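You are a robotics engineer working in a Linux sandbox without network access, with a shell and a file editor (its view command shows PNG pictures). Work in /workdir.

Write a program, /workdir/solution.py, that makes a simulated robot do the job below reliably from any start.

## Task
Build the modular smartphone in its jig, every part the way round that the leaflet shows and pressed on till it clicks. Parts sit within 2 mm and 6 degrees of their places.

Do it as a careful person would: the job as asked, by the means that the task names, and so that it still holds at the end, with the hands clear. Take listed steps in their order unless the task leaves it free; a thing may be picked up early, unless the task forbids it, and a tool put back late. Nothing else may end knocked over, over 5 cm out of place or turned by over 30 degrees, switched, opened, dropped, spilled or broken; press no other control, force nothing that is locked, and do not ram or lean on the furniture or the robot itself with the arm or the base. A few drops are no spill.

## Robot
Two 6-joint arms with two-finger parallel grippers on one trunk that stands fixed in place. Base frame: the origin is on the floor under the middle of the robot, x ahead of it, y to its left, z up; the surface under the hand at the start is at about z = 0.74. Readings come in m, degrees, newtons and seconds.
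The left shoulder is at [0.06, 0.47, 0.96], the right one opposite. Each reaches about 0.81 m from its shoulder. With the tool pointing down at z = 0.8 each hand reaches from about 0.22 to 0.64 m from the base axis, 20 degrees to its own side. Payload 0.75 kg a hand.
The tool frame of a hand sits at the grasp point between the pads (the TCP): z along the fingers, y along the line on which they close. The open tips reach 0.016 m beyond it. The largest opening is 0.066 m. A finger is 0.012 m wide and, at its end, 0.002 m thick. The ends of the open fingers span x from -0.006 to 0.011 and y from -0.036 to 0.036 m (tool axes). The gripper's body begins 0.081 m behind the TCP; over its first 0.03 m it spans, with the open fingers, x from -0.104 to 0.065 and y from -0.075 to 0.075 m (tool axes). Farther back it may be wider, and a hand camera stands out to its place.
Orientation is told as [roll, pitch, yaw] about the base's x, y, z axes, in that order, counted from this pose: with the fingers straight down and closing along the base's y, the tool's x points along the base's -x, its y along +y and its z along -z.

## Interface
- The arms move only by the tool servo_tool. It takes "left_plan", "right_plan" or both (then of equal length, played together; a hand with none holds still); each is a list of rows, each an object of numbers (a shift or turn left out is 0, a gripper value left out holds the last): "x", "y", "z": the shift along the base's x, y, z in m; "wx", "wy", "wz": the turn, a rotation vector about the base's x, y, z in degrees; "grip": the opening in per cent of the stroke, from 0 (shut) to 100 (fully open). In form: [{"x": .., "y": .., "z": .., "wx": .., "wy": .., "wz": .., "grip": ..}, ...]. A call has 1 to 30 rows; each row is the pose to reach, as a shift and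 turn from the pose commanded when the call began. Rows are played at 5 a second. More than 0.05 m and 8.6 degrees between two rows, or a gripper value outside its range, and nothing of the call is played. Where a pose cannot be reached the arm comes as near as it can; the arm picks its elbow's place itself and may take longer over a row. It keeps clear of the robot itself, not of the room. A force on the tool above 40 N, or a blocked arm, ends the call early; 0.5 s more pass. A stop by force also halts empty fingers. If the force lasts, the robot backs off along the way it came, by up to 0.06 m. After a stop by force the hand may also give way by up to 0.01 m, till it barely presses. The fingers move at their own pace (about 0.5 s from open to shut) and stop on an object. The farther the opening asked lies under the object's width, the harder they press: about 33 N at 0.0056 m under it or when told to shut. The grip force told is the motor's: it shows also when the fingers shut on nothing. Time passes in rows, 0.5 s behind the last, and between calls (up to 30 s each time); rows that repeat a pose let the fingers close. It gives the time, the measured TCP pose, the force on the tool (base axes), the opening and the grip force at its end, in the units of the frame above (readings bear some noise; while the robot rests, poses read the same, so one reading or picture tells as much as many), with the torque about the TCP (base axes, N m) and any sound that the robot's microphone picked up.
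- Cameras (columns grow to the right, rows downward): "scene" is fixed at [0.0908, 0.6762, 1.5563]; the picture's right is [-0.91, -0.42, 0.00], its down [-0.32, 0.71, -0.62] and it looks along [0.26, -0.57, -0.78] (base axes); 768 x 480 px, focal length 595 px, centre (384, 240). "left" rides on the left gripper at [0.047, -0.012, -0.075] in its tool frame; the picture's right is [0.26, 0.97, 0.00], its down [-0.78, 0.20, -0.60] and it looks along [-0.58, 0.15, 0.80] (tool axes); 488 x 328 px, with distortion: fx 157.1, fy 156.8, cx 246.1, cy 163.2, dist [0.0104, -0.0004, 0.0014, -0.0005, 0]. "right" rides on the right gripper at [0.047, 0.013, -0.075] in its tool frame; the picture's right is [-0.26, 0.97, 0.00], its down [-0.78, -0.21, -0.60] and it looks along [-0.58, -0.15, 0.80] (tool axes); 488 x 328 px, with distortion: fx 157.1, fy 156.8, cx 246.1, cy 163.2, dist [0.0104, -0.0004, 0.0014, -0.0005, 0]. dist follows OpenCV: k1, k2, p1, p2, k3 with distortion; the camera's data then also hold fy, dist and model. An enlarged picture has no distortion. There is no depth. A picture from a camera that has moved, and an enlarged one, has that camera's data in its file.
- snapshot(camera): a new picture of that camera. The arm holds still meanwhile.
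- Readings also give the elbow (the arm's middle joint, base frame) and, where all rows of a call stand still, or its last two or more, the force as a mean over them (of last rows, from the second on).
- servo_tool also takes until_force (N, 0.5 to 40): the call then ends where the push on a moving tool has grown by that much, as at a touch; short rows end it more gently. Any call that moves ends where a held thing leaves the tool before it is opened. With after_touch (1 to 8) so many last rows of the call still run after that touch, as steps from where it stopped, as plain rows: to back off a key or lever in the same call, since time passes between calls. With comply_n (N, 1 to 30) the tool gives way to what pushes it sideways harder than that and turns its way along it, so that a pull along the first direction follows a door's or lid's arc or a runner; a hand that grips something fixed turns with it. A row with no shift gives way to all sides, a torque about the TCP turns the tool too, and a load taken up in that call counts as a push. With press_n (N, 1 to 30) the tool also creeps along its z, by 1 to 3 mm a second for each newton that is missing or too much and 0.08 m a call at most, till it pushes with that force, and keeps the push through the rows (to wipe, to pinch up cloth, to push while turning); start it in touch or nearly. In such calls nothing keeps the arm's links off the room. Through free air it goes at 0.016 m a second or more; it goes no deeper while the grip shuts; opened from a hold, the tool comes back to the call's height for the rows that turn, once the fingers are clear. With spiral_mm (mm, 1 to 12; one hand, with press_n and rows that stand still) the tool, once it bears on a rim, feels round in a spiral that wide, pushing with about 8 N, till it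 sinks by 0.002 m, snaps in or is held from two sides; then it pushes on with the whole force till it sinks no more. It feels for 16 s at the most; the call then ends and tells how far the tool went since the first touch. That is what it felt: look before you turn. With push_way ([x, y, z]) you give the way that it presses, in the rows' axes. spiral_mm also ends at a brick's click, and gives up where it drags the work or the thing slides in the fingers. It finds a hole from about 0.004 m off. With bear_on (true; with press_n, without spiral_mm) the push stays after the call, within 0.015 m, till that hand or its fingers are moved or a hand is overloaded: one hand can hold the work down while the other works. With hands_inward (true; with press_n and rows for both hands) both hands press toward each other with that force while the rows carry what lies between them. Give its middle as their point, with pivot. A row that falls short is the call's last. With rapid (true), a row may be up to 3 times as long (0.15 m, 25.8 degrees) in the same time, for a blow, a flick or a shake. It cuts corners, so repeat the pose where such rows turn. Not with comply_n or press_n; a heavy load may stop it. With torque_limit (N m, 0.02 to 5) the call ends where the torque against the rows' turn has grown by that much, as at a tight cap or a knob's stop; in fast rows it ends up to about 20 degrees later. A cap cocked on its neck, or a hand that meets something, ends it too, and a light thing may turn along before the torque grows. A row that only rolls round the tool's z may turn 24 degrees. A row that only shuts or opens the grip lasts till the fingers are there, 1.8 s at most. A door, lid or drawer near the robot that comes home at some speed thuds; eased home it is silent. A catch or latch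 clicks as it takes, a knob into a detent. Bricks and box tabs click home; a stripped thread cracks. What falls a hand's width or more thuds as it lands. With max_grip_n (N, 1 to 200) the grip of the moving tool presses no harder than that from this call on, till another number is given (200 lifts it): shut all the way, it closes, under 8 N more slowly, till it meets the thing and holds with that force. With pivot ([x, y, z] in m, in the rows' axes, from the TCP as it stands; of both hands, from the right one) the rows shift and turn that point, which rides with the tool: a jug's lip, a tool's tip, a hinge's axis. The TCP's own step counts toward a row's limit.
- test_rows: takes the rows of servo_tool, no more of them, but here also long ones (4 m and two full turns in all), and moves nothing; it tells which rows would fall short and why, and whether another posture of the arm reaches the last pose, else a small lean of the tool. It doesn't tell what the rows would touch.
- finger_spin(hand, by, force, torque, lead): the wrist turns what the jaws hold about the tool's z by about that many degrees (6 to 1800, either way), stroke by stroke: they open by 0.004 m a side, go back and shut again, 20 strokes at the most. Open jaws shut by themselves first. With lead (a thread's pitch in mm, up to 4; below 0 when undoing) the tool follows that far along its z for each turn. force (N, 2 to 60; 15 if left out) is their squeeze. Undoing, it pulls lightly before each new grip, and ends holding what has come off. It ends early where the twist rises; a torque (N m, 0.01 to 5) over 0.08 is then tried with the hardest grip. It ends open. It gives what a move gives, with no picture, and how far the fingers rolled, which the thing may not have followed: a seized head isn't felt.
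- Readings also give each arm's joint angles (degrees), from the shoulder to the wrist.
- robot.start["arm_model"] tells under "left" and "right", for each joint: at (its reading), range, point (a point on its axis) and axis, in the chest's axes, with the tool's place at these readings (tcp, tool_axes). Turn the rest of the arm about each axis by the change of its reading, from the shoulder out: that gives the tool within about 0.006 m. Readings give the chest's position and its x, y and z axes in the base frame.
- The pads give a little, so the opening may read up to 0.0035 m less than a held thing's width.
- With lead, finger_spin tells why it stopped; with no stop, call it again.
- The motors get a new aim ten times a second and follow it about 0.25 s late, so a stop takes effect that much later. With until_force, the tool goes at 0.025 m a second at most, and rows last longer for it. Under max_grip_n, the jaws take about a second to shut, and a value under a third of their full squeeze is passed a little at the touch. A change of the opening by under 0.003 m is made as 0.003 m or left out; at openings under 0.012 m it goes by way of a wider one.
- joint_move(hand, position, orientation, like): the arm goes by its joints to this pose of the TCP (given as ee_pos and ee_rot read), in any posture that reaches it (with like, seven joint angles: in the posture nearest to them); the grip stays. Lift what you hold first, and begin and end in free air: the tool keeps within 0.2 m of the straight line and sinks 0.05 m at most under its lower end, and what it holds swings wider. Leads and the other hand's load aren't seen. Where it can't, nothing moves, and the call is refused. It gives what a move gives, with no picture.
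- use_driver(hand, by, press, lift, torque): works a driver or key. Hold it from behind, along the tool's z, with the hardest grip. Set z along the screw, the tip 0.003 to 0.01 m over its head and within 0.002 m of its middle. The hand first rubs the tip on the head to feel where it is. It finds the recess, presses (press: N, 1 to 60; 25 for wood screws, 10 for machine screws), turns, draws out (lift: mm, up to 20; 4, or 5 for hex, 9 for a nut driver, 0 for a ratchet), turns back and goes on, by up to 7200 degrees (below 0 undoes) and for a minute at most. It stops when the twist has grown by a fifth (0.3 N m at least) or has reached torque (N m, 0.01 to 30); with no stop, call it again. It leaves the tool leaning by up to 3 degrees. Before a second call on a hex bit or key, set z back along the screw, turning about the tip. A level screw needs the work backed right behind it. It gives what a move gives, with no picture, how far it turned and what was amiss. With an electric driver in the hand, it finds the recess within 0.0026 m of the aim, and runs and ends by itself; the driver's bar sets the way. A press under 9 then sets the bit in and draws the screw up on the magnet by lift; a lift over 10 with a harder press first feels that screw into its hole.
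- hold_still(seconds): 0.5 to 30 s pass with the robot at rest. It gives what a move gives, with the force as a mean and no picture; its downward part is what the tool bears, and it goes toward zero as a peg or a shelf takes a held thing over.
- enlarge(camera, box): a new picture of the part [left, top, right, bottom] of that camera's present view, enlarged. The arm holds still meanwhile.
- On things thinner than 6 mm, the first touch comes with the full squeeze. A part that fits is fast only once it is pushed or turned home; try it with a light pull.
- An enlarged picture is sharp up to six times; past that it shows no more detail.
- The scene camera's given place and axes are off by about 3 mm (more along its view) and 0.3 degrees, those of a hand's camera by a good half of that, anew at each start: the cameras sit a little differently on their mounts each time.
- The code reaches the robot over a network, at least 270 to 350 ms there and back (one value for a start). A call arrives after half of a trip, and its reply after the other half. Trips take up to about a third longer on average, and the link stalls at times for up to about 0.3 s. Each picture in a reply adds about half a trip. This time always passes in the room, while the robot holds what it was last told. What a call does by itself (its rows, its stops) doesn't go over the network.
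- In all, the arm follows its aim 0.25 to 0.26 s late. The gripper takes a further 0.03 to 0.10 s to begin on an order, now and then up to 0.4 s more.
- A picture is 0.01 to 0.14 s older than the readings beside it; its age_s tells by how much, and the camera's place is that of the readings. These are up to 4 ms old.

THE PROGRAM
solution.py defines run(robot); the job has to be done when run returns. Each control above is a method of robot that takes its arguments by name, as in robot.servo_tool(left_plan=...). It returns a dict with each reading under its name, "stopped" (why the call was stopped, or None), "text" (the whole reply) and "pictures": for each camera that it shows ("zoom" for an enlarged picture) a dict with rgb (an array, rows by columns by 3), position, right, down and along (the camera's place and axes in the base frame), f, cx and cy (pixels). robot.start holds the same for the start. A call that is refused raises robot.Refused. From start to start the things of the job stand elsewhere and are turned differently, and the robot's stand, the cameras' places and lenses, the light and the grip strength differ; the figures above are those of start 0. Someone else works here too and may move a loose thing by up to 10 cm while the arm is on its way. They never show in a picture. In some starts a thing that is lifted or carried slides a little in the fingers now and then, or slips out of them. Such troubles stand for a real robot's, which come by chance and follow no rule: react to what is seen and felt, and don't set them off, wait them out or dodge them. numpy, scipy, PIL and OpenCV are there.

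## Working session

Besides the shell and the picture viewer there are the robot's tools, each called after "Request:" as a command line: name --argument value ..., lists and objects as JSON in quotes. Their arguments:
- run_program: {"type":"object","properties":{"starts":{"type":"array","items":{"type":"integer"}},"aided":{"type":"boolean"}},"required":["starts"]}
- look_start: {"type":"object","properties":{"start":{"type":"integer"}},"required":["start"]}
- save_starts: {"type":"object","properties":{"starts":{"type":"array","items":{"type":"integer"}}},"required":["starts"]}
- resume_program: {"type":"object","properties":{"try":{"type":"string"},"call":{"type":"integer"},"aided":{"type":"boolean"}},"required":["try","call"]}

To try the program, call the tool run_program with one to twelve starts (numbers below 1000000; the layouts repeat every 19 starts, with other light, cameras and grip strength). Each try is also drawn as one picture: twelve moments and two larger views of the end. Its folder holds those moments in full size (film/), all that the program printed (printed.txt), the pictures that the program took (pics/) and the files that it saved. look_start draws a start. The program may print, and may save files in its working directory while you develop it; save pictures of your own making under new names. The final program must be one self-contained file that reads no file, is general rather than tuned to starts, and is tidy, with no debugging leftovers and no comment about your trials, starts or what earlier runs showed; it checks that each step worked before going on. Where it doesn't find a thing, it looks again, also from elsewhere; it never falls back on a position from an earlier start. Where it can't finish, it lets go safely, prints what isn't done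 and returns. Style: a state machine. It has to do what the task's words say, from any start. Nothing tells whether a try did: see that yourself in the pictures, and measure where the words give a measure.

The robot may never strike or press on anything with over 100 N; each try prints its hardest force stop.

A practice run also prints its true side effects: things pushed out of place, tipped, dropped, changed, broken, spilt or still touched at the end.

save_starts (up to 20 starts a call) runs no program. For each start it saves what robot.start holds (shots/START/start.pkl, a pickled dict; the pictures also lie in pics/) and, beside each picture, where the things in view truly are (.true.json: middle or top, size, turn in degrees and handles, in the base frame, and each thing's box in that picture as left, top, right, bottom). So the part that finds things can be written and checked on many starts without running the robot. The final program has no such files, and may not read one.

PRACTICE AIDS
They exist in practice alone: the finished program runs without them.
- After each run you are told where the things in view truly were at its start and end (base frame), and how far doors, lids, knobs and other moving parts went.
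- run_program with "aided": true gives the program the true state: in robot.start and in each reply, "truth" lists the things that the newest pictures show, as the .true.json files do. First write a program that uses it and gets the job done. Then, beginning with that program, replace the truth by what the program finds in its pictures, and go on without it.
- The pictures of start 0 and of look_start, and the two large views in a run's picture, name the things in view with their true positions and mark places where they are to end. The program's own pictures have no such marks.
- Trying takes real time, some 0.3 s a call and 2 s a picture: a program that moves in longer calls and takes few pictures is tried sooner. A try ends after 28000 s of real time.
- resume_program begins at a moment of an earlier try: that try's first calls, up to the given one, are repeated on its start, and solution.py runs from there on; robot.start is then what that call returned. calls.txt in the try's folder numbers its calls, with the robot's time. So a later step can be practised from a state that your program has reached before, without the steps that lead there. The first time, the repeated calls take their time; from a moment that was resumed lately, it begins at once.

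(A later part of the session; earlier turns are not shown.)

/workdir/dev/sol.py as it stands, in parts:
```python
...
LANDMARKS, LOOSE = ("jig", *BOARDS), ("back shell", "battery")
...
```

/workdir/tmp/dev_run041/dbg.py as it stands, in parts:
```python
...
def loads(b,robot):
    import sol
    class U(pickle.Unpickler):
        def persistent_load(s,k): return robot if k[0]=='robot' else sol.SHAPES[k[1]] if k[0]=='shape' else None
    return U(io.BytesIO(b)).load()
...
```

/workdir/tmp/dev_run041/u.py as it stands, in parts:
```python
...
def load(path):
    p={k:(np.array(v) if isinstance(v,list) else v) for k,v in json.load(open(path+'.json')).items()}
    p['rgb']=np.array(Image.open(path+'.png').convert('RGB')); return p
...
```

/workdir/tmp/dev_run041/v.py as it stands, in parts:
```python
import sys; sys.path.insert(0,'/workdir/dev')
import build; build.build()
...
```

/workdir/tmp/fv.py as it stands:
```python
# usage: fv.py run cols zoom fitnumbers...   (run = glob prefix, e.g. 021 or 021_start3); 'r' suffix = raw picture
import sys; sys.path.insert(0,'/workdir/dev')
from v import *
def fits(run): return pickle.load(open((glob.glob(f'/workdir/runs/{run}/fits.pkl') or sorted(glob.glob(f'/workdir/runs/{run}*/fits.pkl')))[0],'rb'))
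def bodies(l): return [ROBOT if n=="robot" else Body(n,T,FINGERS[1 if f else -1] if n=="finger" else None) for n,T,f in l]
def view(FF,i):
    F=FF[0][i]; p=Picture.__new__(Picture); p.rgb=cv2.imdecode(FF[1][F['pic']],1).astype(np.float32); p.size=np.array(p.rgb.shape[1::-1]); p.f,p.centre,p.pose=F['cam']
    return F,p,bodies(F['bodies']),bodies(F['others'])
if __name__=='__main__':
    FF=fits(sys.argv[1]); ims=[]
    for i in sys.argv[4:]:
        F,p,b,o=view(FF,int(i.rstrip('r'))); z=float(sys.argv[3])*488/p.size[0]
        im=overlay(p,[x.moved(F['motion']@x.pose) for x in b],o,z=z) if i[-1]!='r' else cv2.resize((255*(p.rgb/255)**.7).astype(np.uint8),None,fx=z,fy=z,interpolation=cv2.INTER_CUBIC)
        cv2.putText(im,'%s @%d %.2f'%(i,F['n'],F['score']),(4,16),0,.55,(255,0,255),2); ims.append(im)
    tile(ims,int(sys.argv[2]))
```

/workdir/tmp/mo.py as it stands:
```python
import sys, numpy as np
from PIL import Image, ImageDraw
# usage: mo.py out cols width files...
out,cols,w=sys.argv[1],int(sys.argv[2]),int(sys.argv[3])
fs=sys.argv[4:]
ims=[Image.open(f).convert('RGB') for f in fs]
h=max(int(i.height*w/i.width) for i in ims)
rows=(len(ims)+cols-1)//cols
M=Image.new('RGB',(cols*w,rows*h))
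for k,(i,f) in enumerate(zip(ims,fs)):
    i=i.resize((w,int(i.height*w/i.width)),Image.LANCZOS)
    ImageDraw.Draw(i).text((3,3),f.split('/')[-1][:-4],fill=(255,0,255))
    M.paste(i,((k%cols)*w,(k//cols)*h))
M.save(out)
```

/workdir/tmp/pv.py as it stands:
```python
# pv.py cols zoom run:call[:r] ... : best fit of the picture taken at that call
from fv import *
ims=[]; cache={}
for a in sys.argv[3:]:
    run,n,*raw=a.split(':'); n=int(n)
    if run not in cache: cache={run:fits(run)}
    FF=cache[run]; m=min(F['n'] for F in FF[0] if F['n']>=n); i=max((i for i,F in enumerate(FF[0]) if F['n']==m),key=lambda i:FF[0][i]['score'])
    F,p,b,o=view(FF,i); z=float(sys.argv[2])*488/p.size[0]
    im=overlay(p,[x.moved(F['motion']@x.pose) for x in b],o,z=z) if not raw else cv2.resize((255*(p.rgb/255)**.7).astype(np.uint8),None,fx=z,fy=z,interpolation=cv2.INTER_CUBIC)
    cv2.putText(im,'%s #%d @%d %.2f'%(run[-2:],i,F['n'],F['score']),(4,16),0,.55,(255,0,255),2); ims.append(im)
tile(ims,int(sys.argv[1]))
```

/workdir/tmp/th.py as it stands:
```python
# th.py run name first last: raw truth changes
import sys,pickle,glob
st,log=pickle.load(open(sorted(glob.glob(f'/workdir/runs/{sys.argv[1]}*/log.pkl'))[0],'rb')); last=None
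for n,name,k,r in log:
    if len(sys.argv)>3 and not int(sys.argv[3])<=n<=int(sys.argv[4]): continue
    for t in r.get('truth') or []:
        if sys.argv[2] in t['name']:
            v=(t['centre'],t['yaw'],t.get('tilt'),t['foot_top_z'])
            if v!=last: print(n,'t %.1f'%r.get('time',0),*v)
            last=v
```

```bash
cd /workdir; cat dev/p2_vision.py
```

```text
# ------------------------------------------------------------------ vision

SPACING = 4.0  # pixels between the points at which a model is compared with a picture

# How far things may be off along and about their axes.
LYING_FLAT = (10, 10, 8, 0.3, 0.3, 4)
LYING_ANYHOW = (8, 8, 4, 10, 10, 8)
ON_ITS_POST = (2, 2, 0.3, 0.3, 0.3, 3)
LYING_LEVEL = (4, 4, 0.8, 0.7, 0.7, 6)
IN_THE_FINGERS = (1.5, 0.7, 0.5, 0.5, 1, 2)


class Picture:
    """A picture without distortion, and the pose of the camera that took it."""

    def __init__(self, data):
        self.rgb = data["rgb"].astype(np.float32)
        self.size = np.array(self.rgb.shape[1::-1])
        self.f, self.centre = data["f"], np.array([data["cx"], data["cy"]]) - 0.5
        axes = Rotation.from_matrix(np.array([data["right"], data["down"], data["along"]]).T)
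        self.pose = pose(1000 * np.array(data["position"]), axes.as_matrix())

    def moved(self, at):
        other = copy.copy(self)
        other.pose = at
        return other

    def softened(self, place, grain):
        """A copy that shows no detail finer than grain mm at that place."""
        other = copy.copy(self)
        other.rgb = cv2.GaussianBlur(self.rgb, (0, 0), max(0.3, 0.35 * grain * self.f / self.project(place)[1]))
        return other

    def project(self, points):
        """The pixels of points, and their depths."""
        local = apply(inverse(self.pose), points)
        return self.centre + self.f * local[..., :2] / np.maximum(local[..., 2:], 1.0), local[..., 2]

    def rays(self, pixels):
        return np.c_[(pixels - self.centre) / self.f, np.ones(len(pixels))] @ self.pose[:3, :3].T

    def shows(self, points, margin=3):
        pixels, depth = self.project(points)
        return (depth > 15) & np.all((pixels > margin) & (pixels < self.size - 1 - margin), axis=-1)

    def colours(self, pixels):
        pixels = pixels.astype(np.float32)
        return cv2.remap(self.rgb, pixels[..., 0], pixels[..., 1], cv2.INTER_CUBIC, borderMode=cv2.BORDER_REPLICATE)


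def enlarge(robot, camera, view, points):
    """An enlarged picture of the part of a camera's view that holds these points."""
    pixels = np.clip(view.project(points)[0], 0, view.size)
    low, high = pixels.min(0), pixels.max(0)
    size = view.size * np.clip(np.max((high - low) / view.size), 1 / 6, 0.99)
    corner = np.clip((low + high - size) / 2, 0.1, view.size - size - 0.1)
    reply = robot.enlarge(camera=camera, box=np.r_[corner, corner + size].tolist())
    return Picture(reply["pictures"]["zoom"]).moved(view.pose)


def tone(colours):
    return np.log(np.maximum(colours, 0).astype(np.float32) + 30)


def unlike(first, second, lighting=0.6):
    """How different two tones are. That share of a difference in brightness is put down to the lighting."""
    change = first - second
    return np.linalg.norm(change - lighting * change.mean(-1, keepdims=True), axis=-1)


def ground_grid(middle, cells, grain):
    xs, ys = np.meshgrid(*[np.arange(-cells, cells + 1) * grain] * 2)
    return middle + np.dstack([xs, ys, 0 * xs])


class Cast:
    """What the models say a camera sees at some pixels."""

    def __init__(self, picture, pixels, bodies):
        count = len(pixels)
        self.depth, self.body = np.full(count, np.inf), np.full(count, -1)
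        self.colour = np.tile(np.array(BENCH, float), (count, 1))
        self.shiny, self.vague = np.zeros(count, bool), np.zeros(count, bool)
        rays, (us, vs) = picture.rays(pixels), pixels.T.copy()
        for number, body in enumerate(bodies):
            to_camera = inverse(picture.pose) @ body.pose
            eye, local_rays = inverse(to_camera)[:3, 3], rays @ body.pose[:3, :3]
            for solid in body.solids:
                corners = apply(to_camera, solid.corners)
                if corners[:, 2].max() < 1:
                    continue
                outline = picture.centre + picture.f * corners[:, :2] / np.maximum(corners[:, 2:], 0.01)
                low, high = outline.min(0), outline.max(0)
                near = np.flatnonzero((us >= low[0]) & (us <= high[0]) & (vs >= low[1]) & (vs <= high[1]))
                if len(near):
                    self.meet(solid, number, body.pose[2, :3], eye, local_rays[near], near)

    def meet(self, solid, number, up, eye, rays, near):
        slope = solid.planes[:, :3] @ rays.T + 1e-12
        reach = -(solid.planes[:, :3] @ eye + solid.planes[:, 3])[:, None] / slope
        entries = np.where(slope < 0, reach, -np.inf)
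        enter, leave = entries.max(0), np.where(slope > 0, reach, np.inf).min(0)
        hit = (enter < leave) & (enter > 0) & (enter < self.depth[near])
        light = 0.7 + 0.3 * np.maximum(solid.planes[:, :3] @ up, 0)
        index = near[hit]
        self.depth[index], self.body[index] = enter[hit], number
        self.colour[index] = solid.colour * light[entries[:, hit].argmax(0), None]
        self.shiny[index], self.vague[index] = solid.shiny, solid.vague


class Edges:
    """Points on the visible edges of some bodies, with the change of colour across each."""

    def __init__(self, picture, bodies, others):
        starts, ends, owner = [], [], []
        for number, body in enumerate(bodies):
            for solid in body.solids:
                if not solid.vague:
                    corners = apply(body.pose, solid.corners)
                    starts.append(corners[solid.edges[:, 0]])
                    ends.append(corners[solid.edges[:, 1]])
                    owner.append(np.full(len(solid.edges), number))
        starts, ends, owner = np.vstack(starts), np.vstack(ends), np.concatenate(owner)
        depth = np.maximum(picture.project((starts + ends) / 2)[1], 80)
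        lengths = np.linalg.norm(ends - starts, axis=1) * picture.f / depth / SPACING
        counts = (lengths + np.arange(len(lengths)) * 0.618 % 1).astype(int)
        edge = np.repeat(np.arange(len(counts)), counts)
        share = (np.arange(len(edge)) - (np.cumsum(counts) - counts)[edge] + 0.5) / counts[edge]
        points = starts[edge] + share[:, None] * (ends - starts)[edge]
        inside = picture.shows(points)
        edge, share, points = edge[inside], share[inside], points[inside]
        pixels, depth = picture.project(points)
        along = unit(picture.project(points + 0.1 * unit((ends - starts)[edge]))[0] - pixels)
        normals = along[:, ::-1] * (1, -1)
        seen = Cast(picture, np.vstack([pixels + step * normals for step in (0, -1.2, 1.2)]), bodies + others)
        colour, body = seen.colour.reshape(3, -1, 3), seen.body.reshape(3, -1)
        contrast = colour[2] - colour[1]
        shiny = seen.shiny.reshape(3, -1)[1:]
        outline = body[1] != body[2]
        marked = np.linalg.norm(contrast, axis=1) > np.where(outline, 0.24, 0.36) * (colour[1:].mean((0, 2)) + 40)
        keep = ((seen.depth[:len(points)] > depth - 0.08) & ~seen.vague.reshape(3, -1).any(0)
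                & (marked | outline & shiny.any(0)) & np.any(body[1:] == owner[edge], axis=0))
        self.either_way = (shiny.any(0) & (np.where(shiny[..., None], 999, colour[1:]).min((0, 2)) > 65))[keep]
        self.points, self.normals, self.contrast = points[keep], normals[keep], unit(contrast[keep])
        self.owner, self.edge, self.share = owner[edge][keep], edge[keep], share[keep]
        self.blur = np.maximum(0.25 * picture.f / depth[keep], 1.0)

    def find(self, picture, points, reach):
        """How far along its normal the picture shows each point's edge, and how clearly (0 to 1)."""
        steps = np.arange(-np.ceil(reach) - 2, np.ceil(reach) + 2.1)
        lines = picture.project(points)[0][:, None] + steps[:, None] * self.normals[:, None]
        along = self.normals[:, None, ::-1] * (1, -1)
        profile = sum(picture.colours(lines + k * along) for k in (-1, 0, 1)) / 3
        change = (profile[:, 2:] - profile[:, :-2]) / (profile.mean((1, 2), keepdims=True) + 40)
        total = np.linalg.norm(change, axis=2)
        wanted = np.einsum("nsc,nc->ns", change, self.contrast)
        score = np.where(self.either_way[:, None], 0.7 * total, wanted - 0.4 * np.sqrt(np.maximum(total ** 2 - wanted ** 2, 0)))
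        before, middle, after = score[:, :-2], score[:, 1:-1], score[:, 2:]
        clear = np.where((middle > before) & (middle >= after), np.clip((middle - 0.04) / 0.16, 0, 1), 0)
        best = np.argmax(clear * np.sqrt(np.abs(middle)) * np.exp(-(steps[2:-2] / reach) ** 2), axis=1)
        rows = np.arange(len(best))
        a, b, c = before[rows, best], middle[rows, best], after[rows, best]
        return steps[2:-2][best] + np.clip((c - a) / (2 * (2 * b - a - c) + 1e-9), -0.5, 0.5), clear[rows, best]

    def slopes(self, picture, points, frame):
        """The motion of each point along its normal, in pixels, per mm and degree that frame moves."""
        local = apply(inverse(picture.pose), points)
        gradient = np.c_[self.normals, -np.sum(self.normals * local[:, :2], axis=1) / local[:, 2]] * picture.f / local[:, 2:]
        gradient = gradient @ picture.pose[:3, :3].T @ frame[:3, :3]
        return np.c_[gradient, np.radians(np.cross(apply(inverse(frame), points), gradient))]


class Fit:
    """Moves bodies as one till their edges lie on those of a picture.

    The others stay and only hide things. doubt is how far the bodies may be off along and about the
    axes of frame, after the motion start. The outcome is the motion in the base frame, and the share
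    of the edges that were found, in all (score) and for each body (found).
    """

    def __init__(self, picture, bodies, others, frame, doubt, reaches, start=np.eye(4)):
        self.motion, self.score, self.found = start, 0.0, {}
        frame, prior, step = from_vector(to_vector(start @ frame)), np.diag(1 / np.square(doubt)), np.zeros(6)
        for reach in reaches:
            drawn = self.motion
            edges = Edges(picture, [body.moved(drawn @ body.pose) for body in bodies], others)
            if len(edges.points) < 15:
                return
            for _ in range(3):
                points = apply(self.motion @ inverse(drawn), edges.points)
                offsets, clarity = edges.find(picture, points, reach)
                slopes = edges.slopes(picture, points, frame @ from_vector(step))
                change, trust = np.zeros(6), min(1.0, 50 / len(offsets))
                for width in (reach, 0.6 * reach, 0.4 * reach, 0.3 * reach):
                    weights = trust * clarity / (1 + ((offsets - slopes @ change) / width) ** 2) ** 2
                    information = slopes.T @ (weights[:, None] * slopes) + prior
                    change = np.linalg.solve(information, slopes.T @ (weights * offsets) - prior @ step)
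                step = step + change
                self.motion = frame @ from_vector(step) @ inverse(frame) @ start
        good = clarity * (np.abs(offsets - slopes @ change) < edges.blur)
        self.score = good.mean()
        self.found = {body.name: good[edges.owner == k].mean() for k, body in enumerate(bodies) if np.sum(edges.owner == k) >= 15}


def outlines(image, valid):
    """The colour gradients of a top view, levelled so that weak and strong edges count alike."""
    smooth = cv2.GaussianBlur(tone(image), (0, 0), 1.0)
    gradient = np.dstack([cv2.Sobel(smooth, cv2.CV_32F, *way, scale=0.125) for way in ((1, 0), (0, 1))])
    gradient /= np.sqrt(np.sum(gradient ** 2, axis=2, keepdims=True) + 0.06 ** 2)
    return gradient * cv2.erode(valid.astype(np.uint8), np.ones((5, 5)))[..., None]


def peaks(maps, count, apart):
    """Yields the highest values in some maps that are so many pixels apart, each with its shift from the middle and the number of its map."""
    best, which = np.max(maps, axis=0), np.argmax(maps, axis=0)
    for _ in range(count):
        _, value, _, (u, v) = cv2.minMaxLoc(best)
        yield value, np.array([u, v]) - len(best) // 2, which[v, u]
        cv2.circle(best, (u, v), apart, -9, -1)


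def search(picture, bodies, hiding, middle, span, yaws, grain, count=1):
    """Slides and turns bodies about middle, over a top view of the picture with grain mm to the
    pixel. Returns the motions to the best few places."""
    corners = np.vstack([body.corners() for body in bodies])
    half = int(np.linalg.norm(corners[:, :2] - middle[:2], axis=1).max() / grain) + 5
    slide = int(span / grain)
    ground = ground_grid(middle, half + slide, grain)
    pixels, valid = picture.project(ground)[0], picture.shows(ground, 1)
    if hiding:
        valid[valid] = Cast(picture, pixels[valid], hiding).body < 0
    view = outlines(picture.softened(middle, grain).colours(pixels), valid)
    patch = picture.project(ground_grid(middle, half, grain))[0].reshape(-1, 2)
    shape, matches, model, drawn_at = (2 * half + 1,) * 2, [], None, None
    for yaw in yaws:
        turn = pose(middle) @ flat(0, 0, 0, yaw) @ pose(-middle)
        if model is None or abs(yaw - drawn_at) > 20:
            drawn = Cast(picture, patch, [body.moved(turn @ body.pose) for body in bodies])
            model, drawn_at = drawn.colour.reshape(*shape, 3).astype(np.float32), yaw
        turned = cv2.warpAffine(model, cv2.getRotationMatrix2D((half, half), drawn_at - yaw, 1), shape, borderValue=BENCH)
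        template = outlines(turned, np.ones(shape, bool))
        match = sum(cv2.matchTemplate(view[..., k:k + 3], template[..., k:k + 3], cv2.TM_CCORR) for k in (0, 3))
        matches.append(match / np.sum(template ** 2))
    return [pose(middle) @ flat(*shift * grain, 0, yaws[which]) @ pose(-middle) for _, shift, which in peaks(matches, count, max(3, half // 2))]


def match(picture, bodies, others, frame, doubt, span, turn):
    """Fits bodies near where they are thought to be. A fit that reaches farther, or starts from where a
    search within span mm and turn degrees finds them, is taken only if it is clearly better."""
    best, wide = (Fit(picture, bodies, others, frame, doubt, reaches) for reaches in ((4, 3, 2), (16, 8, 4, 2)))
    if wide.score > best.score + 0.04:
        best = wide
    if best.score < 0.7:
        middle = bodies[0].pose[:3, 3]
        grain = max(np.hypot(*SIZES[bodies[0].name][:2]) / 120, picture.project(middle)[1] / picture.f, 0.3)
        start, = search(picture, bodies, [], middle, span, np.arange(-turn, turn + 1, 4), grain)
        found = Fit(picture, bodies, others, frame, doubt, (12, 6, 3, 2), start)
        if found.score > best.score + 0.08:
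            best = found
    return best


def surface(points, bodies, side):
    """The height of some bodies over each point, seen from above (side 1) or from below (-1)."""
    eye = points.mean(0) + side * 1e5 * UP
    camera = Picture(dict(rgb=np.zeros((1, 1, 3)), f=1e5, cx=0, cy=0, position=eye / 1000, right=(1, 0, 0), down=(0, -side, 0), along=-side * UP))
    return eye[2] - side * Cast(camera, camera.project(points)[0], bodies).depth


def at_rest(part, eye, others, share=1.0):
    """Moves a part along the line of sight and lets it lean, so that it rests on what is under that share of it."""
    middle, ray, heading = part.middle, part.middle - eye, flat(0, 0, 0, yaw_of(part.footing))
    level = part.moved(heading @ lying(part.name, part.face))
    halves = np.abs(part.face @ SIZES[part.name])[:2] * share / 2 - 0.4
    grid = apply(heading, list(itertools.product(*[np.linspace(-half, half, 2 + int(2 * half)) for half in halves], [0])))
    under = np.nan_to_num(surface(grid, [level], -1), posinf=0)
    for _ in range(2):
        lifts = np.maximum(surface(grid + middle, others, 1), TABLE) - under
        planes = ConvexHull(np.vstack([grid + lifts[:, None] * UP, (0, 0, 0)])).equations
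        plane = max(planes[planes[:, 2] > 0.05], key=lambda plane: plane[3] / plane[2])
        middle = middle + ray * ((level.middle[2] - plane[3]) / plane[2] - middle[2]) / ray[2]
    lean = Rotation.align_vectors([plane[:3]], [UP])[0].as_matrix()
    return part.moved(pose(middle, lean) @ pose(-level.middle) @ level.pose)


def laid_down(part, eye, others):
    """Slides a part along the line of sight till it touches what is under it."""
    length, width, height = SIZES[part.name]
    shares = np.linspace(-0.47, 0.47, 7)
    faces = apply(part.pose, list(itertools.product(shares * length, shares * width, (0, height))))
    shifts = np.arange(-50, 50, 0.25)[:, None] * unit(part.middle - eye)
    points = faces + shifts[:, None]
    near = [body for body in others if distance(part.middle, [body]) < 50 + length + width]
    touches = np.minimum(distance(points, near), points[..., 2] - TABLE).min(1) < 0
    return part.moved(pose(shifts[np.argmax(touches)] * touches.any()) @ part.pose)


def surfaced(part, eye, others):
    """Slides a part toward the eye if it lies deeper than all that is under it."""
    corners, ray = part.corners(), part.middle - eye
    depth = max(surface(corners, others, 1).min(), TABLE) - corners[:, 2].min()
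    return part.moved(pose(max(depth, 0) * ray / ray[2]) @ part.pose)


def resting_doubt(part):
    """How far a part that rests on something may be off; the more it leans, the less sure is its lean."""
    lean = 0.7 + 0.3 * tilt_of(part.footing)
    return 4, 4, 0.7 + 0.1 * lean, lean, lean, 6


def misfit(view, balance, colours, shiny=False):
    """How unlike the tones of a picture are to these colours. Light ones may also show a highlight."""
    plain = unlike(view, tone(colours) + balance, np.where(shiny, 0.85, 0.6)[..., None])
    glaring = unlike(view, np.minimum(tone(2 * colours + 50) + balance, tone(255)), 0.3) + 0.05
    return np.where(colours.max(-1) > 150, np.minimum(plain, glaring), plain)


def evidence(picture, part, others):
    """How much better a picture agrees with the models if a part is among them. Its outline and its details
    count, unless the other things have an edge there too, and its colours. A part in full view gets about 2."""
    edges, (length, width, _) = Edges(picture, [part], others), SIZES[part.name]
    if len(edges.points) < 15:
        return -1.0
    scale = picture.f / picture.project(part.middle)[1]
    step, detail = SPACING / scale, edges.edge >= len(part.solids[0].edges)
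    offsets, clarity = edges.find(picture, edges.points, max(2, 0.375 * scale))
    votes = np.minimum(3 * clarity, 1) * (np.abs(offsets) < 1.5 * edges.blur) - 0.5
    across = picture.project(edges.points)[0] + np.linspace(-scale, scale, 5)[:, None, None] * edges.normals
    known = np.ptp(Cast(picture, across.reshape(-1, 2), others).colour.reshape(5, -1, 3), axis=0).max(1) > 15
    votes[known & (votes > 0)] = 0
    shape = np.sum(votes[~detail]) / max(np.sum(~detail), 1) + np.sum(votes[detail]) / max(np.sum(detail), 20 / step)
    pixels = np.dstack(np.meshgrid(*[np.arange(2.0, size, SPACING) for size in picture.size]))
    view, pixels = tone(picture.colours(pixels)).reshape(-1, 3), pixels.reshape(-1, 2)
    drawn, bare = Cast(picture, pixels, [part] + others), Cast(picture, pixels, others)
    balance, inside = np.median(view - tone(drawn.colour), axis=0), drawn.body == 0
    misfits = misfit(view[inside], balance, drawn.colour[inside], drawn.shiny[inside])
    gains = np.clip(4 * (unlike(view, tone(bare.colour) + balance)[inside] - misfits), -1, 1)
    return 2 * shape + 1.4 * np.sum(gains) * step ** 2 / (length * width) - 2 * np.sum(np.minimum(misfits, 0.4)) / max(len(misfits), 1)


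def directions(tones):
    """The edges of a top view: how strong they are (0 to 1) and which way they run, as two numbers for each pixel."""
    smooth = cv2.GaussianBlur(tones, (0, 0), 1.0)
    across, down = (cv2.Sobel(smooth, cv2.CV_32F, *way, scale=0.125) for way in ((1, 0), (0, 1)))
    return [np.sum(product, axis=2) / (np.sum(across ** 2 + down ** 2, axis=2) + 0.05 ** 2) for product in (across ** 2 - down ** 2, 2 * across * down)]


class TopView:
    """A picture laid flat within span of a place, to look in it for a part of that radius. What counts
    are the colours and edges that the known bodies don't account for."""

    def __init__(self, picture, bodies, middle, span, radius):
        self.picture, self.grain = picture, max(radius / 40, span / 130, 0.35)
        self.half, self.slide = int(radius / self.grain) + 4, int(span / self.grain)
        self.patch = picture.project(ground_grid(middle, self.half, self.grain))[0]
        ground = ground_grid(middle, self.half + self.slide, self.grain)
        pixels = picture.project(ground)[0]
        bare = Cast(picture, pixels.reshape(-1, 2), bodies)
        hidden = np.isin(bare.body, [number for number, body in enumerate(bodies) if body.name == "finger"])
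        self.shown = picture.shows(ground, 1) & ~hidden.reshape(ground.shape[:2])
        self.view, model = tone(picture.softened(middle, self.grain).colours(pixels)), tone(bare.colour.reshape(ground.shape))
        self.balance = np.median((self.view - model)[self.shown | ~self.shown.any()], axis=0)
        play = max(int(1 / self.grain), 1)
        shifts = itertools.product((-play, 0, play), repeat=2)
        self.oddness = np.min([unlike(self.view, np.roll(model, shift, (0, 1)) + self.balance) for shift in shifts], axis=0)
        known = cv2.dilate(np.hypot(*directions(model)), np.ones((2 * play + 1,) * 2))
        self.edges = [layer * self.shown * (1 - 0.7 * known) for layer in directions(self.view)]
        self.gains = {}

    def gain(self, colour):
        """How much better a colour suits each pixel than that of the known bodies."""
        if tuple(colour) not in self.gains:
            misfits = misfit(self.view, self.balance, colour, shiny=np.ptp(colour) < 10 and colour[0] > 110)
            self.gains[tuple(colour)] = self.shown * (np.clip(4 * (self.oddness - misfits), -1, 1) - np.minimum(misfits, 0.4))
        return self.gains[tuple(colour)]

    def scores(self, part):
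        """How well a part suits the picture at each shift from the middle."""
        drawn = Cast(self.picture, self.patch.reshape(-1, 2), [part])
        colours = np.where(drawn.body[:, None] < 0, 999, drawn.colour.round()).reshape(*self.patch.shape[:2], 3)
        outline, area = directions(tone(colours)), np.sum(drawn.body == 0)
        layers = [(edges, 2 * own / np.sum(np.square(outline))) for edges, own in zip(self.edges, outline)]
        for colour, count in zip(*np.unique(drawn.colour[drawn.body == 0].round(), axis=0, return_counts=True)):
            if count > 0.04 * area:
                layers.append((self.gain(colour), np.all(colours == colour, axis=2) / area))
        return sum(cv2.matchTemplate(np.float32(layer), np.float32(template), cv2.TM_CCORR) for layer, template in layers)


def guesses(picture, name, middle, span, bodies):
    """Slides and turns a part, lying on each of its faces, within span of a place. Returns it in the likeliest poses, the best first."""
    size, found = SIZES[name], []
    view = TopView(picture, bodies, middle, span, np.linalg.norm(size) / 2)
    yaws = np.arange(0, 90, 15 if np.linalg.norm(size) < 32 else 6)
    for face, quarter in itertools.product([face for face in FACES[:3] + FACES[4:5] if abs(face[2] @ size) < 45], range(0, 360, 90)):
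        parts = [Body(name, pose(middle, about("z", quarter + yaw) @ face) @ pose(-size[2] / 2 * UP)) for yaw in yaws]
        for score, shift, which in peaks([view.scores(part) for part in parts], 3, view.half):
            found.append((score, parts[which].moved(flat(*shift * view.grain, 0) @ parts[which].pose)))
    return [part for _, part in sorted(found, key=lambda guess: -guess[0])]


def sightings(picture, name, place, span, hand, others):
    """Fits the best guesses for a part within span of a place. Then it turns the best one over within
    its outline, and lets it lean on something. Returns the evidence and the part for each."""
    eye, middle = picture.pose[:3, 3], pose(SIZES[name][2] / 2 * UP)

    def fitted(part, doubt, reaches):
        return part.moved(Fit(picture, [part], hand + others, pose(part.middle), doubt, reaches).motion @ part.pose)

    def resting(part, stages):
        for reaches in stages:
            part = at_rest(part, eye, others)
            part = fitted(part, resting_doubt(part), reaches)
        return evidence(picture, part, hand + others), part

    def leaning(part, axis, angle):
        part = part.moved(pose(part.middle, Rotation.from_rotvec(angle * axis, degrees=True).as_matrix()) @ pose(-part.middle) @ part.pose)
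        part = laid_down(fitted(part, LYING_ANYHOW, (24, 12, 6)), eye, others)
        part = fitted(part, (4, 4, 1, 10, 10, 6), (8, 4, 2))
        return evidence(picture, part, hand + others) - 0.4, part

    def best():
        return max(seen, key=lambda sighting: sighting[0])

    seen = [resting(part, ((24, 12, 6), (8, 4), (4, 2))) for part in guesses(picture, name, place, span, hand + others)[:12]]
    _, part = best()
    seen += [resting(part.moved(part.pose @ middle @ pose(turn=about(axis, 180)) @ inverse(middle)), ((8, 4), (4, 2))) for axis in "xyz"]
    weight, part = best()
    return seen + [leaning(part, axis, angle) for axis in part.footing[:3, :2].T for angle in (-25, 25) if 0 < weight < 1.5]
```

```bash
cd /workdir/tmp; python pv.py 3 1.0 041_start26:1025 041_start26:1025:r 041_start26:1051 041_start26:1051:r 041_start26:1116 041_start26:1116:r; cd ..; python tmp/th.py 041_start26 "flex strip" 1020 1060 | tail -5
```

```text
1020 t 2362.8 [0.359, -0.151, 0.748] -120.0 90 [0.745, 0.752]
```

View /workdir/tmp/a.png

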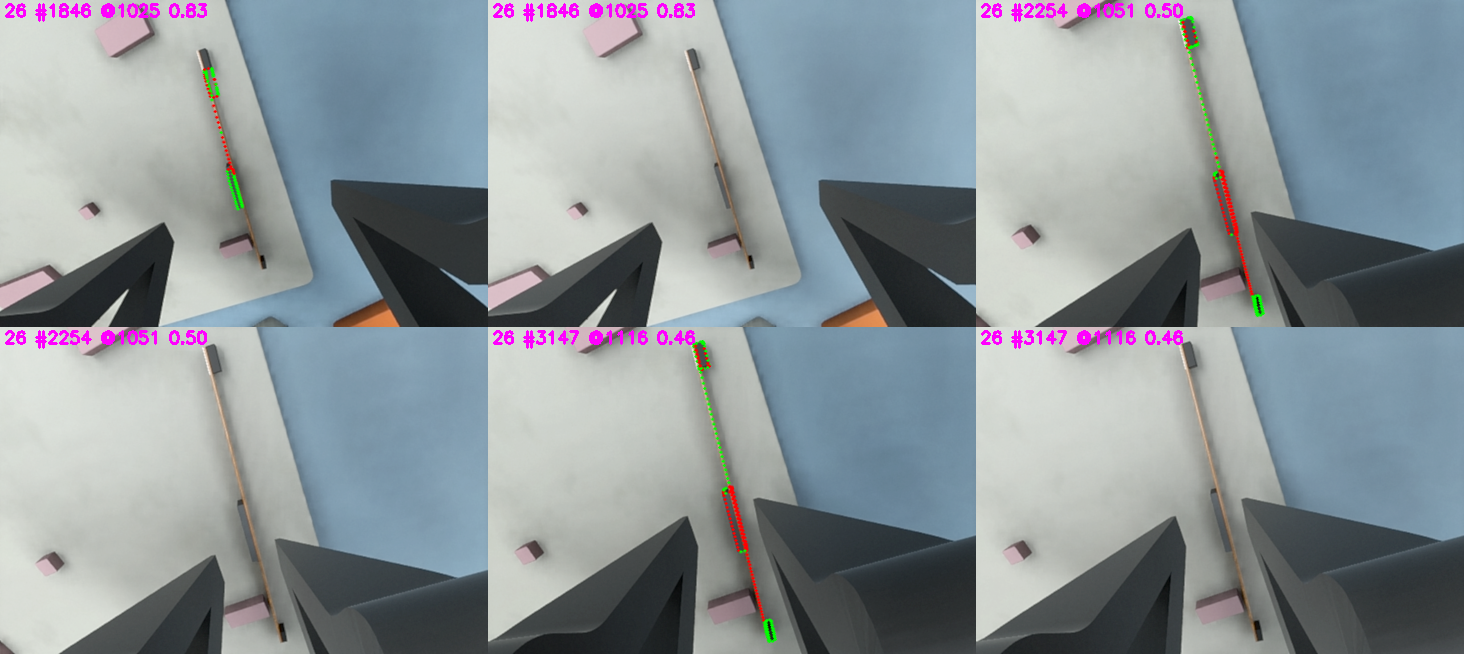

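```bash
cd /workdir; grep -n "^== \|TROUBLE\|route\|DROP\|!!" runs/041_start51/log.txt | cut -c1-200 | head -75; python tmp/th.py 041_start51 "back shell" 0 400; python tmp/th.py 041_start51 "battery" 0 400 | head -40
```

```text
1:== survey ['battery'] @0 t=0
256:== plan ['battery'] @36 t=125
257:   route right tilt 1 width 56.0 + 15 cost 3.1 rest [276.62  -1.46 740.  ] lean 0 hand 0 from [ 276.27 -372.06  740.32] yaw 93 tilt 1
258:== pick ['battery'] @36 t=125
271:DROP battery [ 271.07 -341.72  793.03]
274:== recover ['battery'] @48 t=156
275:== find ['battery'] @49 t=158
319:== plan ['battery'] @51 t=161
320:   route right tilt 0 width 56.0 + 15 cost 3.1 rest [276.62   4.18 740.  ] lean 0 hand 0 from [ 269.92 -340.32  738.48] yaw 107 tilt 0
321:== pick ['battery'] @51 t=161
332:== set_down ['battery'] @60 t=184
333:   !! 61 stopped in row 19 (right hand): the held thing left the tool; the commanded pose is now the measured one ['stopped in row 19 (right hand): the held thing left the tool; the commanded pose
335:   TROUBLE stopped in row 19 (right hand): the held thing left the tool; the commanded pose is now the measured one
336:== recover ['battery'] @61 t=189
337:== find ['battery'] @62 t=191
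381:== plan ['battery'] @64 t=194
382:   route left tilt 43 width 56.0 + 15 cost 44.8 turn [253.53 -48.37 769.89] lean 85 hand 55 from [270.95 -73.99 749.63] yaw -7 tilt 177
383:== pick ['battery'] @64 t=194
396:== plan ['battery'] @69 t=219
397:   route left tilt 40 width 56.0 + 15 cost 41.3 turn [255.63 -51.04 769.54] lean 80 hand 52 from [269.2  -71.9  752.44] yaw -8 tilt 172
398:== pick ['battery'] @69 t=219
423:== lay_down ['battery'] @79 t=245
424:   !! 80 stopped in row 6 (left hand): the held thing left the tool; the commanded pose is now the measured one ['stopped in row 6 (left hand): the held thing left the tool; the commanded pose is 
426:   TROUBLE stopped in row 6 (left hand): the held thing left the tool; the commanded pose is now the measured one
427:== recover ['battery'] @80 t=248
428:== survey ['battery'] @81 t=250
637:== plan ['battery'] @112 t=355
638:   route left tilt 40 width 56.0 + 15 cost 41.4 turn [255.72 -46.54 769.54] lean 80 hand 52 from [267.8  -70.94 798.76] yaw -20 tilt 169
639:== pick ['battery'] @112 t=355
653:== missed ['battery'] @117 t=375
654:== find ['battery'] @117 t=375
701:== plan ['battery'] @122 t=391
702:   route right tilt 36 width 56.0 + 15 cost 46.2 turn [286.03  34.9  769.89] lean 85 hand 55 from [266.42 -65.81 747.71] yaw -3 tilt 176
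703:== pick ['battery'] @122 t=391
715:== plan ['battery'] @126 t=409
716:   route right tilt 33 width 56.0 + 15 cost 41.1 turn [254.69  13.29 769.54] lean 80 hand 52 from [265.61 -67.62 753.79] yaw -2 tilt 165
717:== pick ['battery'] @126 t=409
742:== lay_down ['battery'] @138 t=440
745:   TROUBLE the hand doesn't come to its place
746:== recover ['battery'] @140 t=450
747:== put_aside ['battery'] @141 t=454
748:== lay_down ['battery'] @141 t=454
751:   TROUBLE the hand doesn't come to its place
752:== recover ['battery'] @143 t=462
753:== put_aside ['battery'] @144 t=466
754:== lay_down ['battery'] @144 t=466
757:   TROUBLE the hand doesn't come to its place
758:== recover ['battery'] @146 t=471
759:== put_aside ['battery'] @147 t=475
760:== lay_down ['battery'] @147 t=475
763:   TROUBLE the hand doesn't come to its place
764:== recover ['battery'] @149 t=480
765:== put_aside ['battery'] @150 t=484
766:== lay_down ['battery'] @150 t=484
769:   TROUBLE the hand doesn't come to its place
770:== recover ['battery'] @152 t=490
771:== put_aside ['battery'] @153 t=494
772:== lay_down ['battery'] @153 t=494
775:   TROUBLE the hand doesn't come to its place
776:== recover ['battery'] @156 t=502
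777:== put_aside ['battery'] @157 t=506
778:== lay_down ['battery'] @157 t=506
784:== find ['battery'] @163 t=521
936:== plan ['battery'] @172 t=540
937:   route right tilt 40 width 56.0 + 15 cost 42.1 turn [287.41  32.7  769.54] lean 80 hand 52 from [326.12 -27.63 751.87] yaw 64 tilt 170
938:== pick ['battery'] @172 t=540
947:== plan ['battery'] @175 t=555
948:   route right tilt 33 width 56.0 + 15 cost 39.8 turn [293.41  12.7  769.54] lean 80 hand 52 from [326.08 -27.79 753.22] yaw 62 tilt 165
949:== pick ['battery'] @175 t=555
968:== lay_down ['battery'] @185 t=581
974:== find ['battery'] @196 t=611
1330:== plan ['battery'] @215 t=672
1331:   route right tilt 28 width 56.0 + 15 cost 46.0 turn [266.63  97.11 770.  ] lean 90 hand 62 from [261.57  43.41 745.69] yaw 57 tilt 180
1332:== pick ['battery'] @215 t=672
1343:== plan ['battery'] @217 t=687
1 t 2.7 [0.267, 0.033, 0.751] -103.0 0 [0.74, 0.762]
144 t 465.8 [0.267, 0.034, 0.751] -103.0 0 [0.74, 0.762]
164 t 525.7 [0.265, 0.034, 0.751] -104.0 0 [0.74, 0.762]
188 t 593.5 [0.265, 0.038, 0.751] -105.0 0 [0.74, 0.762]
244 t 785.0 [0.265, 0.038, 0.751] -105.0 1 [0.74, 0.763]
245 t 788.3 [0.265, 0.038, 0.751] -105.0 0 [0.74, 0.762]
246 t 790.0 [0.267, 0.04, 0.751] -105.0 0 [0.74, 0.762]
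247 t 796.6 [0.267, 0.052, 0.751] -105.0 0 [0.74, 0.762]
1 t 2.7 [0.277, -0.368, 0.743] 93.0 0 [0.74, 0.745]
43 t 145.5 [0.277, -0.368, 0.743] 93.0 0 [0.74, 0.746]
44 t 149.6 [0.277, -0.368, 0.772] 94.0 1 [0.769, 0.775]
46 t 153.0 [0.277, -0.331, 0.794] 107.0 0 [0.791, 0.797]
47 t 154.5 [0.276, -0.33, 0.743] 107.0 0 [0.74, 0.745]
58 t 179.6 [0.276, -0.33, 0.743] 107.0 0 [0.74, 0.746]
59 t 183.6 [0.277, -0.33, 0.772] 107.0 1 [0.769, 0.776]
61 t 189.4 [0.275, -0.064, 0.752] 173.0 7 [0.745, 0.758]
78 t 245.4 [0.274, -0.065, 0.77] 173.0 7 [0.763, 0.777]
80 t 248.5 [0.271, -0.059, 0.75] 178.0 15 [0.74, 0.761]
136 t 437.3 [0.272, -0.058, 0.751] 178.0 15 [0.74, 0.761]
137 t 440.5 [0.273, -0.057, 0.769] 178.0 15 [0.758, 0.78]
139 t 447.1 [0.257, 0.02, 0.794] -117.0 100 [0.764, 0.824]
140 t 450.2 [0.258, 0.025, 0.792] -117.0 101 [0.762, 0.822]
141 t 454.2 [0.256, 0.022, 0.805] -117.0 100 [0.774, 0.835]
142 t 458.6 [0.294, 0.028, 0.793] -147.0 100 [0.762, 0.823]
143 t 461.6 [0.296, 0.031, 0.792] -148.0 101 [0.762, 0.822]
144 t 465.8 [0.294, 0.027, 0.809] -148.0 100 [0.778, 0.839]
145 t 468.2 [0.293, 0.028, 0.792] -147.0 100 [0.761, 0.822]
146 t 471.1 [0.294, 0.031, 0.792] -147.0 101 [0.761, 0.822]
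147 t 475.1 [0.292, 0.027, 0.804] -147.0 99 [0.773, 0.835]
148 t 477.6 [0.293, 0.027, 0.792] -147.0 99 [0.76, 0.823]
149 t 480.4 [0.294, 0.031, 0.792] -147.0 100 [0.761, 0.822]
150 t 484.5 [0.292, 0.027, 0.806] -147.0 99 [0.775, 0.837]
151 t 486.9 [0.291, 0.026, 0.792] -147.0 99 [0.76, 0.823]
152 t 489.8 [0.295, 0.033, 0.792] -147.0 100 [0.761, 0.822]
153 t 493.9 [0.294, 0.029, 0.809] -147.0 99 [0.778, 0.84]
154 t 496.2 [0.293, 0.025, 0.791] -147.0 99 [0.76, 0.823]
155 t 499.1 [0.296, 0.033, 0.791] -148.0 101 [0.761, 0.822]
156 t 501.9 [0.297, 0.033, 0.791] -148.0 101 [0.76, 0.822]
157 t 506.2 [0.291, 0.025, 0.8] -147.0 99 [0.768, 0.832]
158 t 509.7 [0.311, 0.006, 0.795] -147.0 99 [0.763, 0.827]
159 t 512.7 [0.313, 0.009, 0.78] -147.0 99 [0.748, 0.812]
160 t 515.6 [0.315, 0.011, 0.779] -149.0 100 [0.747, 0.811]
161 t 516.8 [0.316, 0.013, 0.78] -149.0 100 [0.747, 0.812]
162 t 518.5 [0.318, 0.013, 0.776] -148.0 101 [0.742, 0.811]
163 t 521.2 [0.318, 0.011, 0.776] -147.0 102 [0.741, 0.811]
164 t 525.7 [0.329, -0.017, 0.75] -118.0 166 [0.74, 0.76]
183 t 577.9 [0.329, -0.016, 0.75] -118.0 166 [0.74, 0.76]
184 t 581.0 [0.329, -0.017, 0.764] -118.0 166 [0.754, 0.774]
```

```bash
cd /workdir; grep -n "back shell\|travel" runs/041_start51/log.txt | head -120 | awk 'NR<=130' | cut -c1-130 | awk '{k=$3 $4; if($0 ~ /travel/ || k!=p || $6>0.5) print; p=k}' | head -50; ls runs/041_start51/pics | head -40
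```

```text
2:    L travel @1 (1) [ 2.07  1.16 -1.8   0.2   0.1  -0.  ] Fz -0.6 open 65.9 r 422
3:    R travel @2 (1) [ 1.09 -0.29 -1.88 -0.3   0.4   0.2 ] Fz 0.0 open 65.9 r 422
20:      fit#16 @8 back shell 0.00 [ 0. -0.  0.  0.  0.  0.]
40:      fit#36 @9 back shell 0.09 [ 0.02  5.16  0.83 -8.35  7.8  -6.59]
60:      fit#56 @10 back shell 0.20 [-12.98 -11.1   10.58  -1.15  -3.98  -4.62]
100:    R travel @12 (1) [-1.29  1.66  1.58  0.2  -0.4  -0.1 ] Fz -0.6 open 65.9 r 241
101:    L travel @13 (1) [-2.5  -0.87 -1.3   0.1  -0.   -0.1 ] Fz -0.1 open 65.9 r 240
102:      fit#96 @15 back shell 0.00 [0. 0. 0. 0. 0. 0.]
122:      fit#116 @16 back shell 0.00 [0. 0. 0. 0. 0. 0.]
142:      fit#136 @17 back shell 0.10 [ 35.98  -3.23  20.07 -44.42  -8.03  23.75]
000_left.json
000_left.png
000_right.json
000_right.png
000_scene.json
000_scene.png
004_scene.json
004_scene.png
005_zoom.json
005_zoom.png
006_zoom.json
006_zoom.png
008_zoom.json
008_zoom.png
009_zoom.json
009_zoom.png
010_zoom.json
010_zoom.png
012_zoom.json
012_zoom.png
013_zoom.json
013_zoom.png
014_zoom.json
014_zoom.png
020_scene.json
020_scene.png
021_zoom.json
021_zoom.png
023_zoom.json
023_zoom.png
024_zoom.json
024_zoom.png
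028_scene.json
028_scene.png
029_zoom.json
029_zoom.png
031_zoom.json
031_zoom.png
032_zoom.json
032_zoom.png
```

```bash
cd /workdir; python tmp/mo.py tmp/a.png 2 768 runs/041_start51/pics/000_scene.png runs/041_start51/pics/004_scene.png runs/041_start51/pics/020_scene.png runs/041_start51/pics/028_scene.png
```

```text
(no output)
```

View /workdir/tmp/a.png

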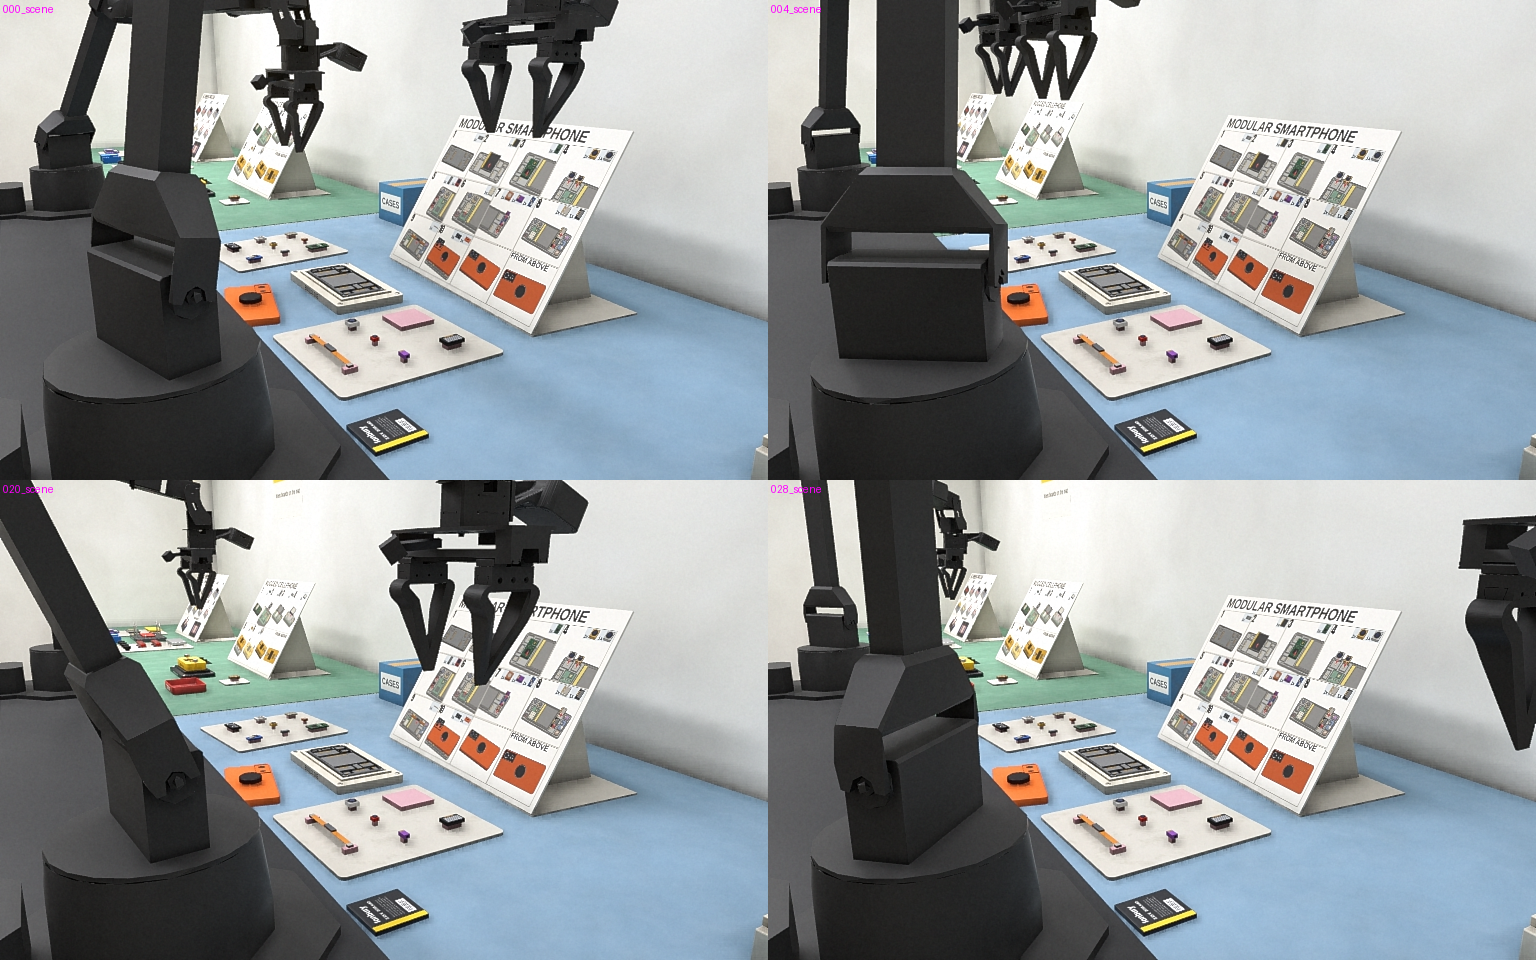

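```bash
cd /workdir; python tmp/th.py 041_start26 "flex strip" 0 1022 | head -3; cat > tmp/mk1.py <<'E'
import sys,glob,pickle; sys.path.insert(0,'/workdir/dev')
from v import *
import dbg
class R: start=None; Refused=Exception
for f in sorted(glob.glob('/workdir/runs/0[34]*/states.pkl')):
    run=f.split('/')[-2]
    if run[:3] not in('032','033','036','037','038','041'): continue
    try:
        S=pickle.load(open(f,'rb')); k=min(k for k in S if k[1]=='plan'); A=dbg.loads(S[k],R)
        print(run,int(run.split('start')[1])%19,k[0],[n for n in LOOSE if n not in A.bench.things],end=' | ')
    except Exception as e: print(run,'err',repr(e)[:30],end=' | ')
E
python tmp/mk1.py; grep -n "flex" dev/p1_models.tpl
```

```text
1 t 2.3 [0.366, -0.173, 0.755] -113.0 0 [0.752, 0.758]
1016 t 2355.0 [0.367, -0.173, 0.755] -113.0 0 [0.752, 0.758]
1017 t 2358.2 [0.366, -0.173, 0.773] -113.0 0 [0.769, 0.776]
032_start19 0 21 [] | 032_start20 1 28 [] | 032_start23 4 20 [] | 032_start24 5 21 [] | 032_start28 9 20 [] | 032_start29 10 21 [] | 032_start30 11 20 [] | 032_start32 13 27 [] | 032_start35 16 21 [] | 032_start38 0 21 [] | 032_start40 2 21 [] | 032_start46 8 20 [] | 033_start13 13 20 [] | 033_start22 3 20 [] | 033_start39 1 28 [] | 033_start4 4 21 [] | 033_start44 6 35 ['battery'] | 033_start45 7 25 [] | 033_start50 12 20 [] | 033_start53 15 35 ['back shell'] | 033_start55 17 19 [] | 033_start6 6 19 [] | 036_start13 13 20 [] | 036_start22 3 20 [] | 036_start4 4 21 [] | 036_start44 6 35 ['battery'] | 036_start45 7 24 [] | 036_start53 15 35 ['back shell'] | 036_start55 17 19 [] | 036_start6 6 19 [] | 037_start22 3 20 [] | 037_start31 12 26 [] | 037_start41 3 20 [] | 037_start42 4 20 [] | 037_start43 5 21 [] | 037_start45 7 34 ['battery'] | 037_start53 15 35 ['back shell'] | 037_start6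 6 19 [] | 038_start21 2 21 [] | 038_start27 8 20 [] | 038_start31 12 26 [] | 038_start42 4 20 [] | 038_start47 9 19 [] | 038_start48 10 21 [] | 038_start49 11 20 [] | 038_start52 14 29 [] | 038_start54 16 21 [] | 038_start56 18 21 [] | 041_start26 7 19 [] | 041_start28 9 25 [] | 041_start34 15 20 [] | 041_start35 16 21 [] | 041_start36 17 24 [] | 041_start38 0 21 [] | 041_start39 1 28 [] | 041_start51 13 36 ['back shell'] | 90:    "flex strip": [block(0, 0, <flexl=100>, <flexw=7.1>, <flexz=2.29>, <flexz> + 0.3, (175, 105, 35)),
91:                   block(0, 0, <stil=22>, <flexw>, <flexz>, <stih=5.18>, SLATE),
92:                   *[block(x, 0, <plul=6>, <pluw=7>, 0, <flexz>, BLACK) for x in (-<plux=50.5>, <plux>)],
93:                   *[block(x, 0, <plul>, <pluw>, <flexz>, <pluh=2.78>, STEEL, shiny=True) for x in (-<plux>, <plux>)]],
139:                    "headphone module": (60, -10), "flex strip": (0, -78)},
148:        if part == "flex strip":
```

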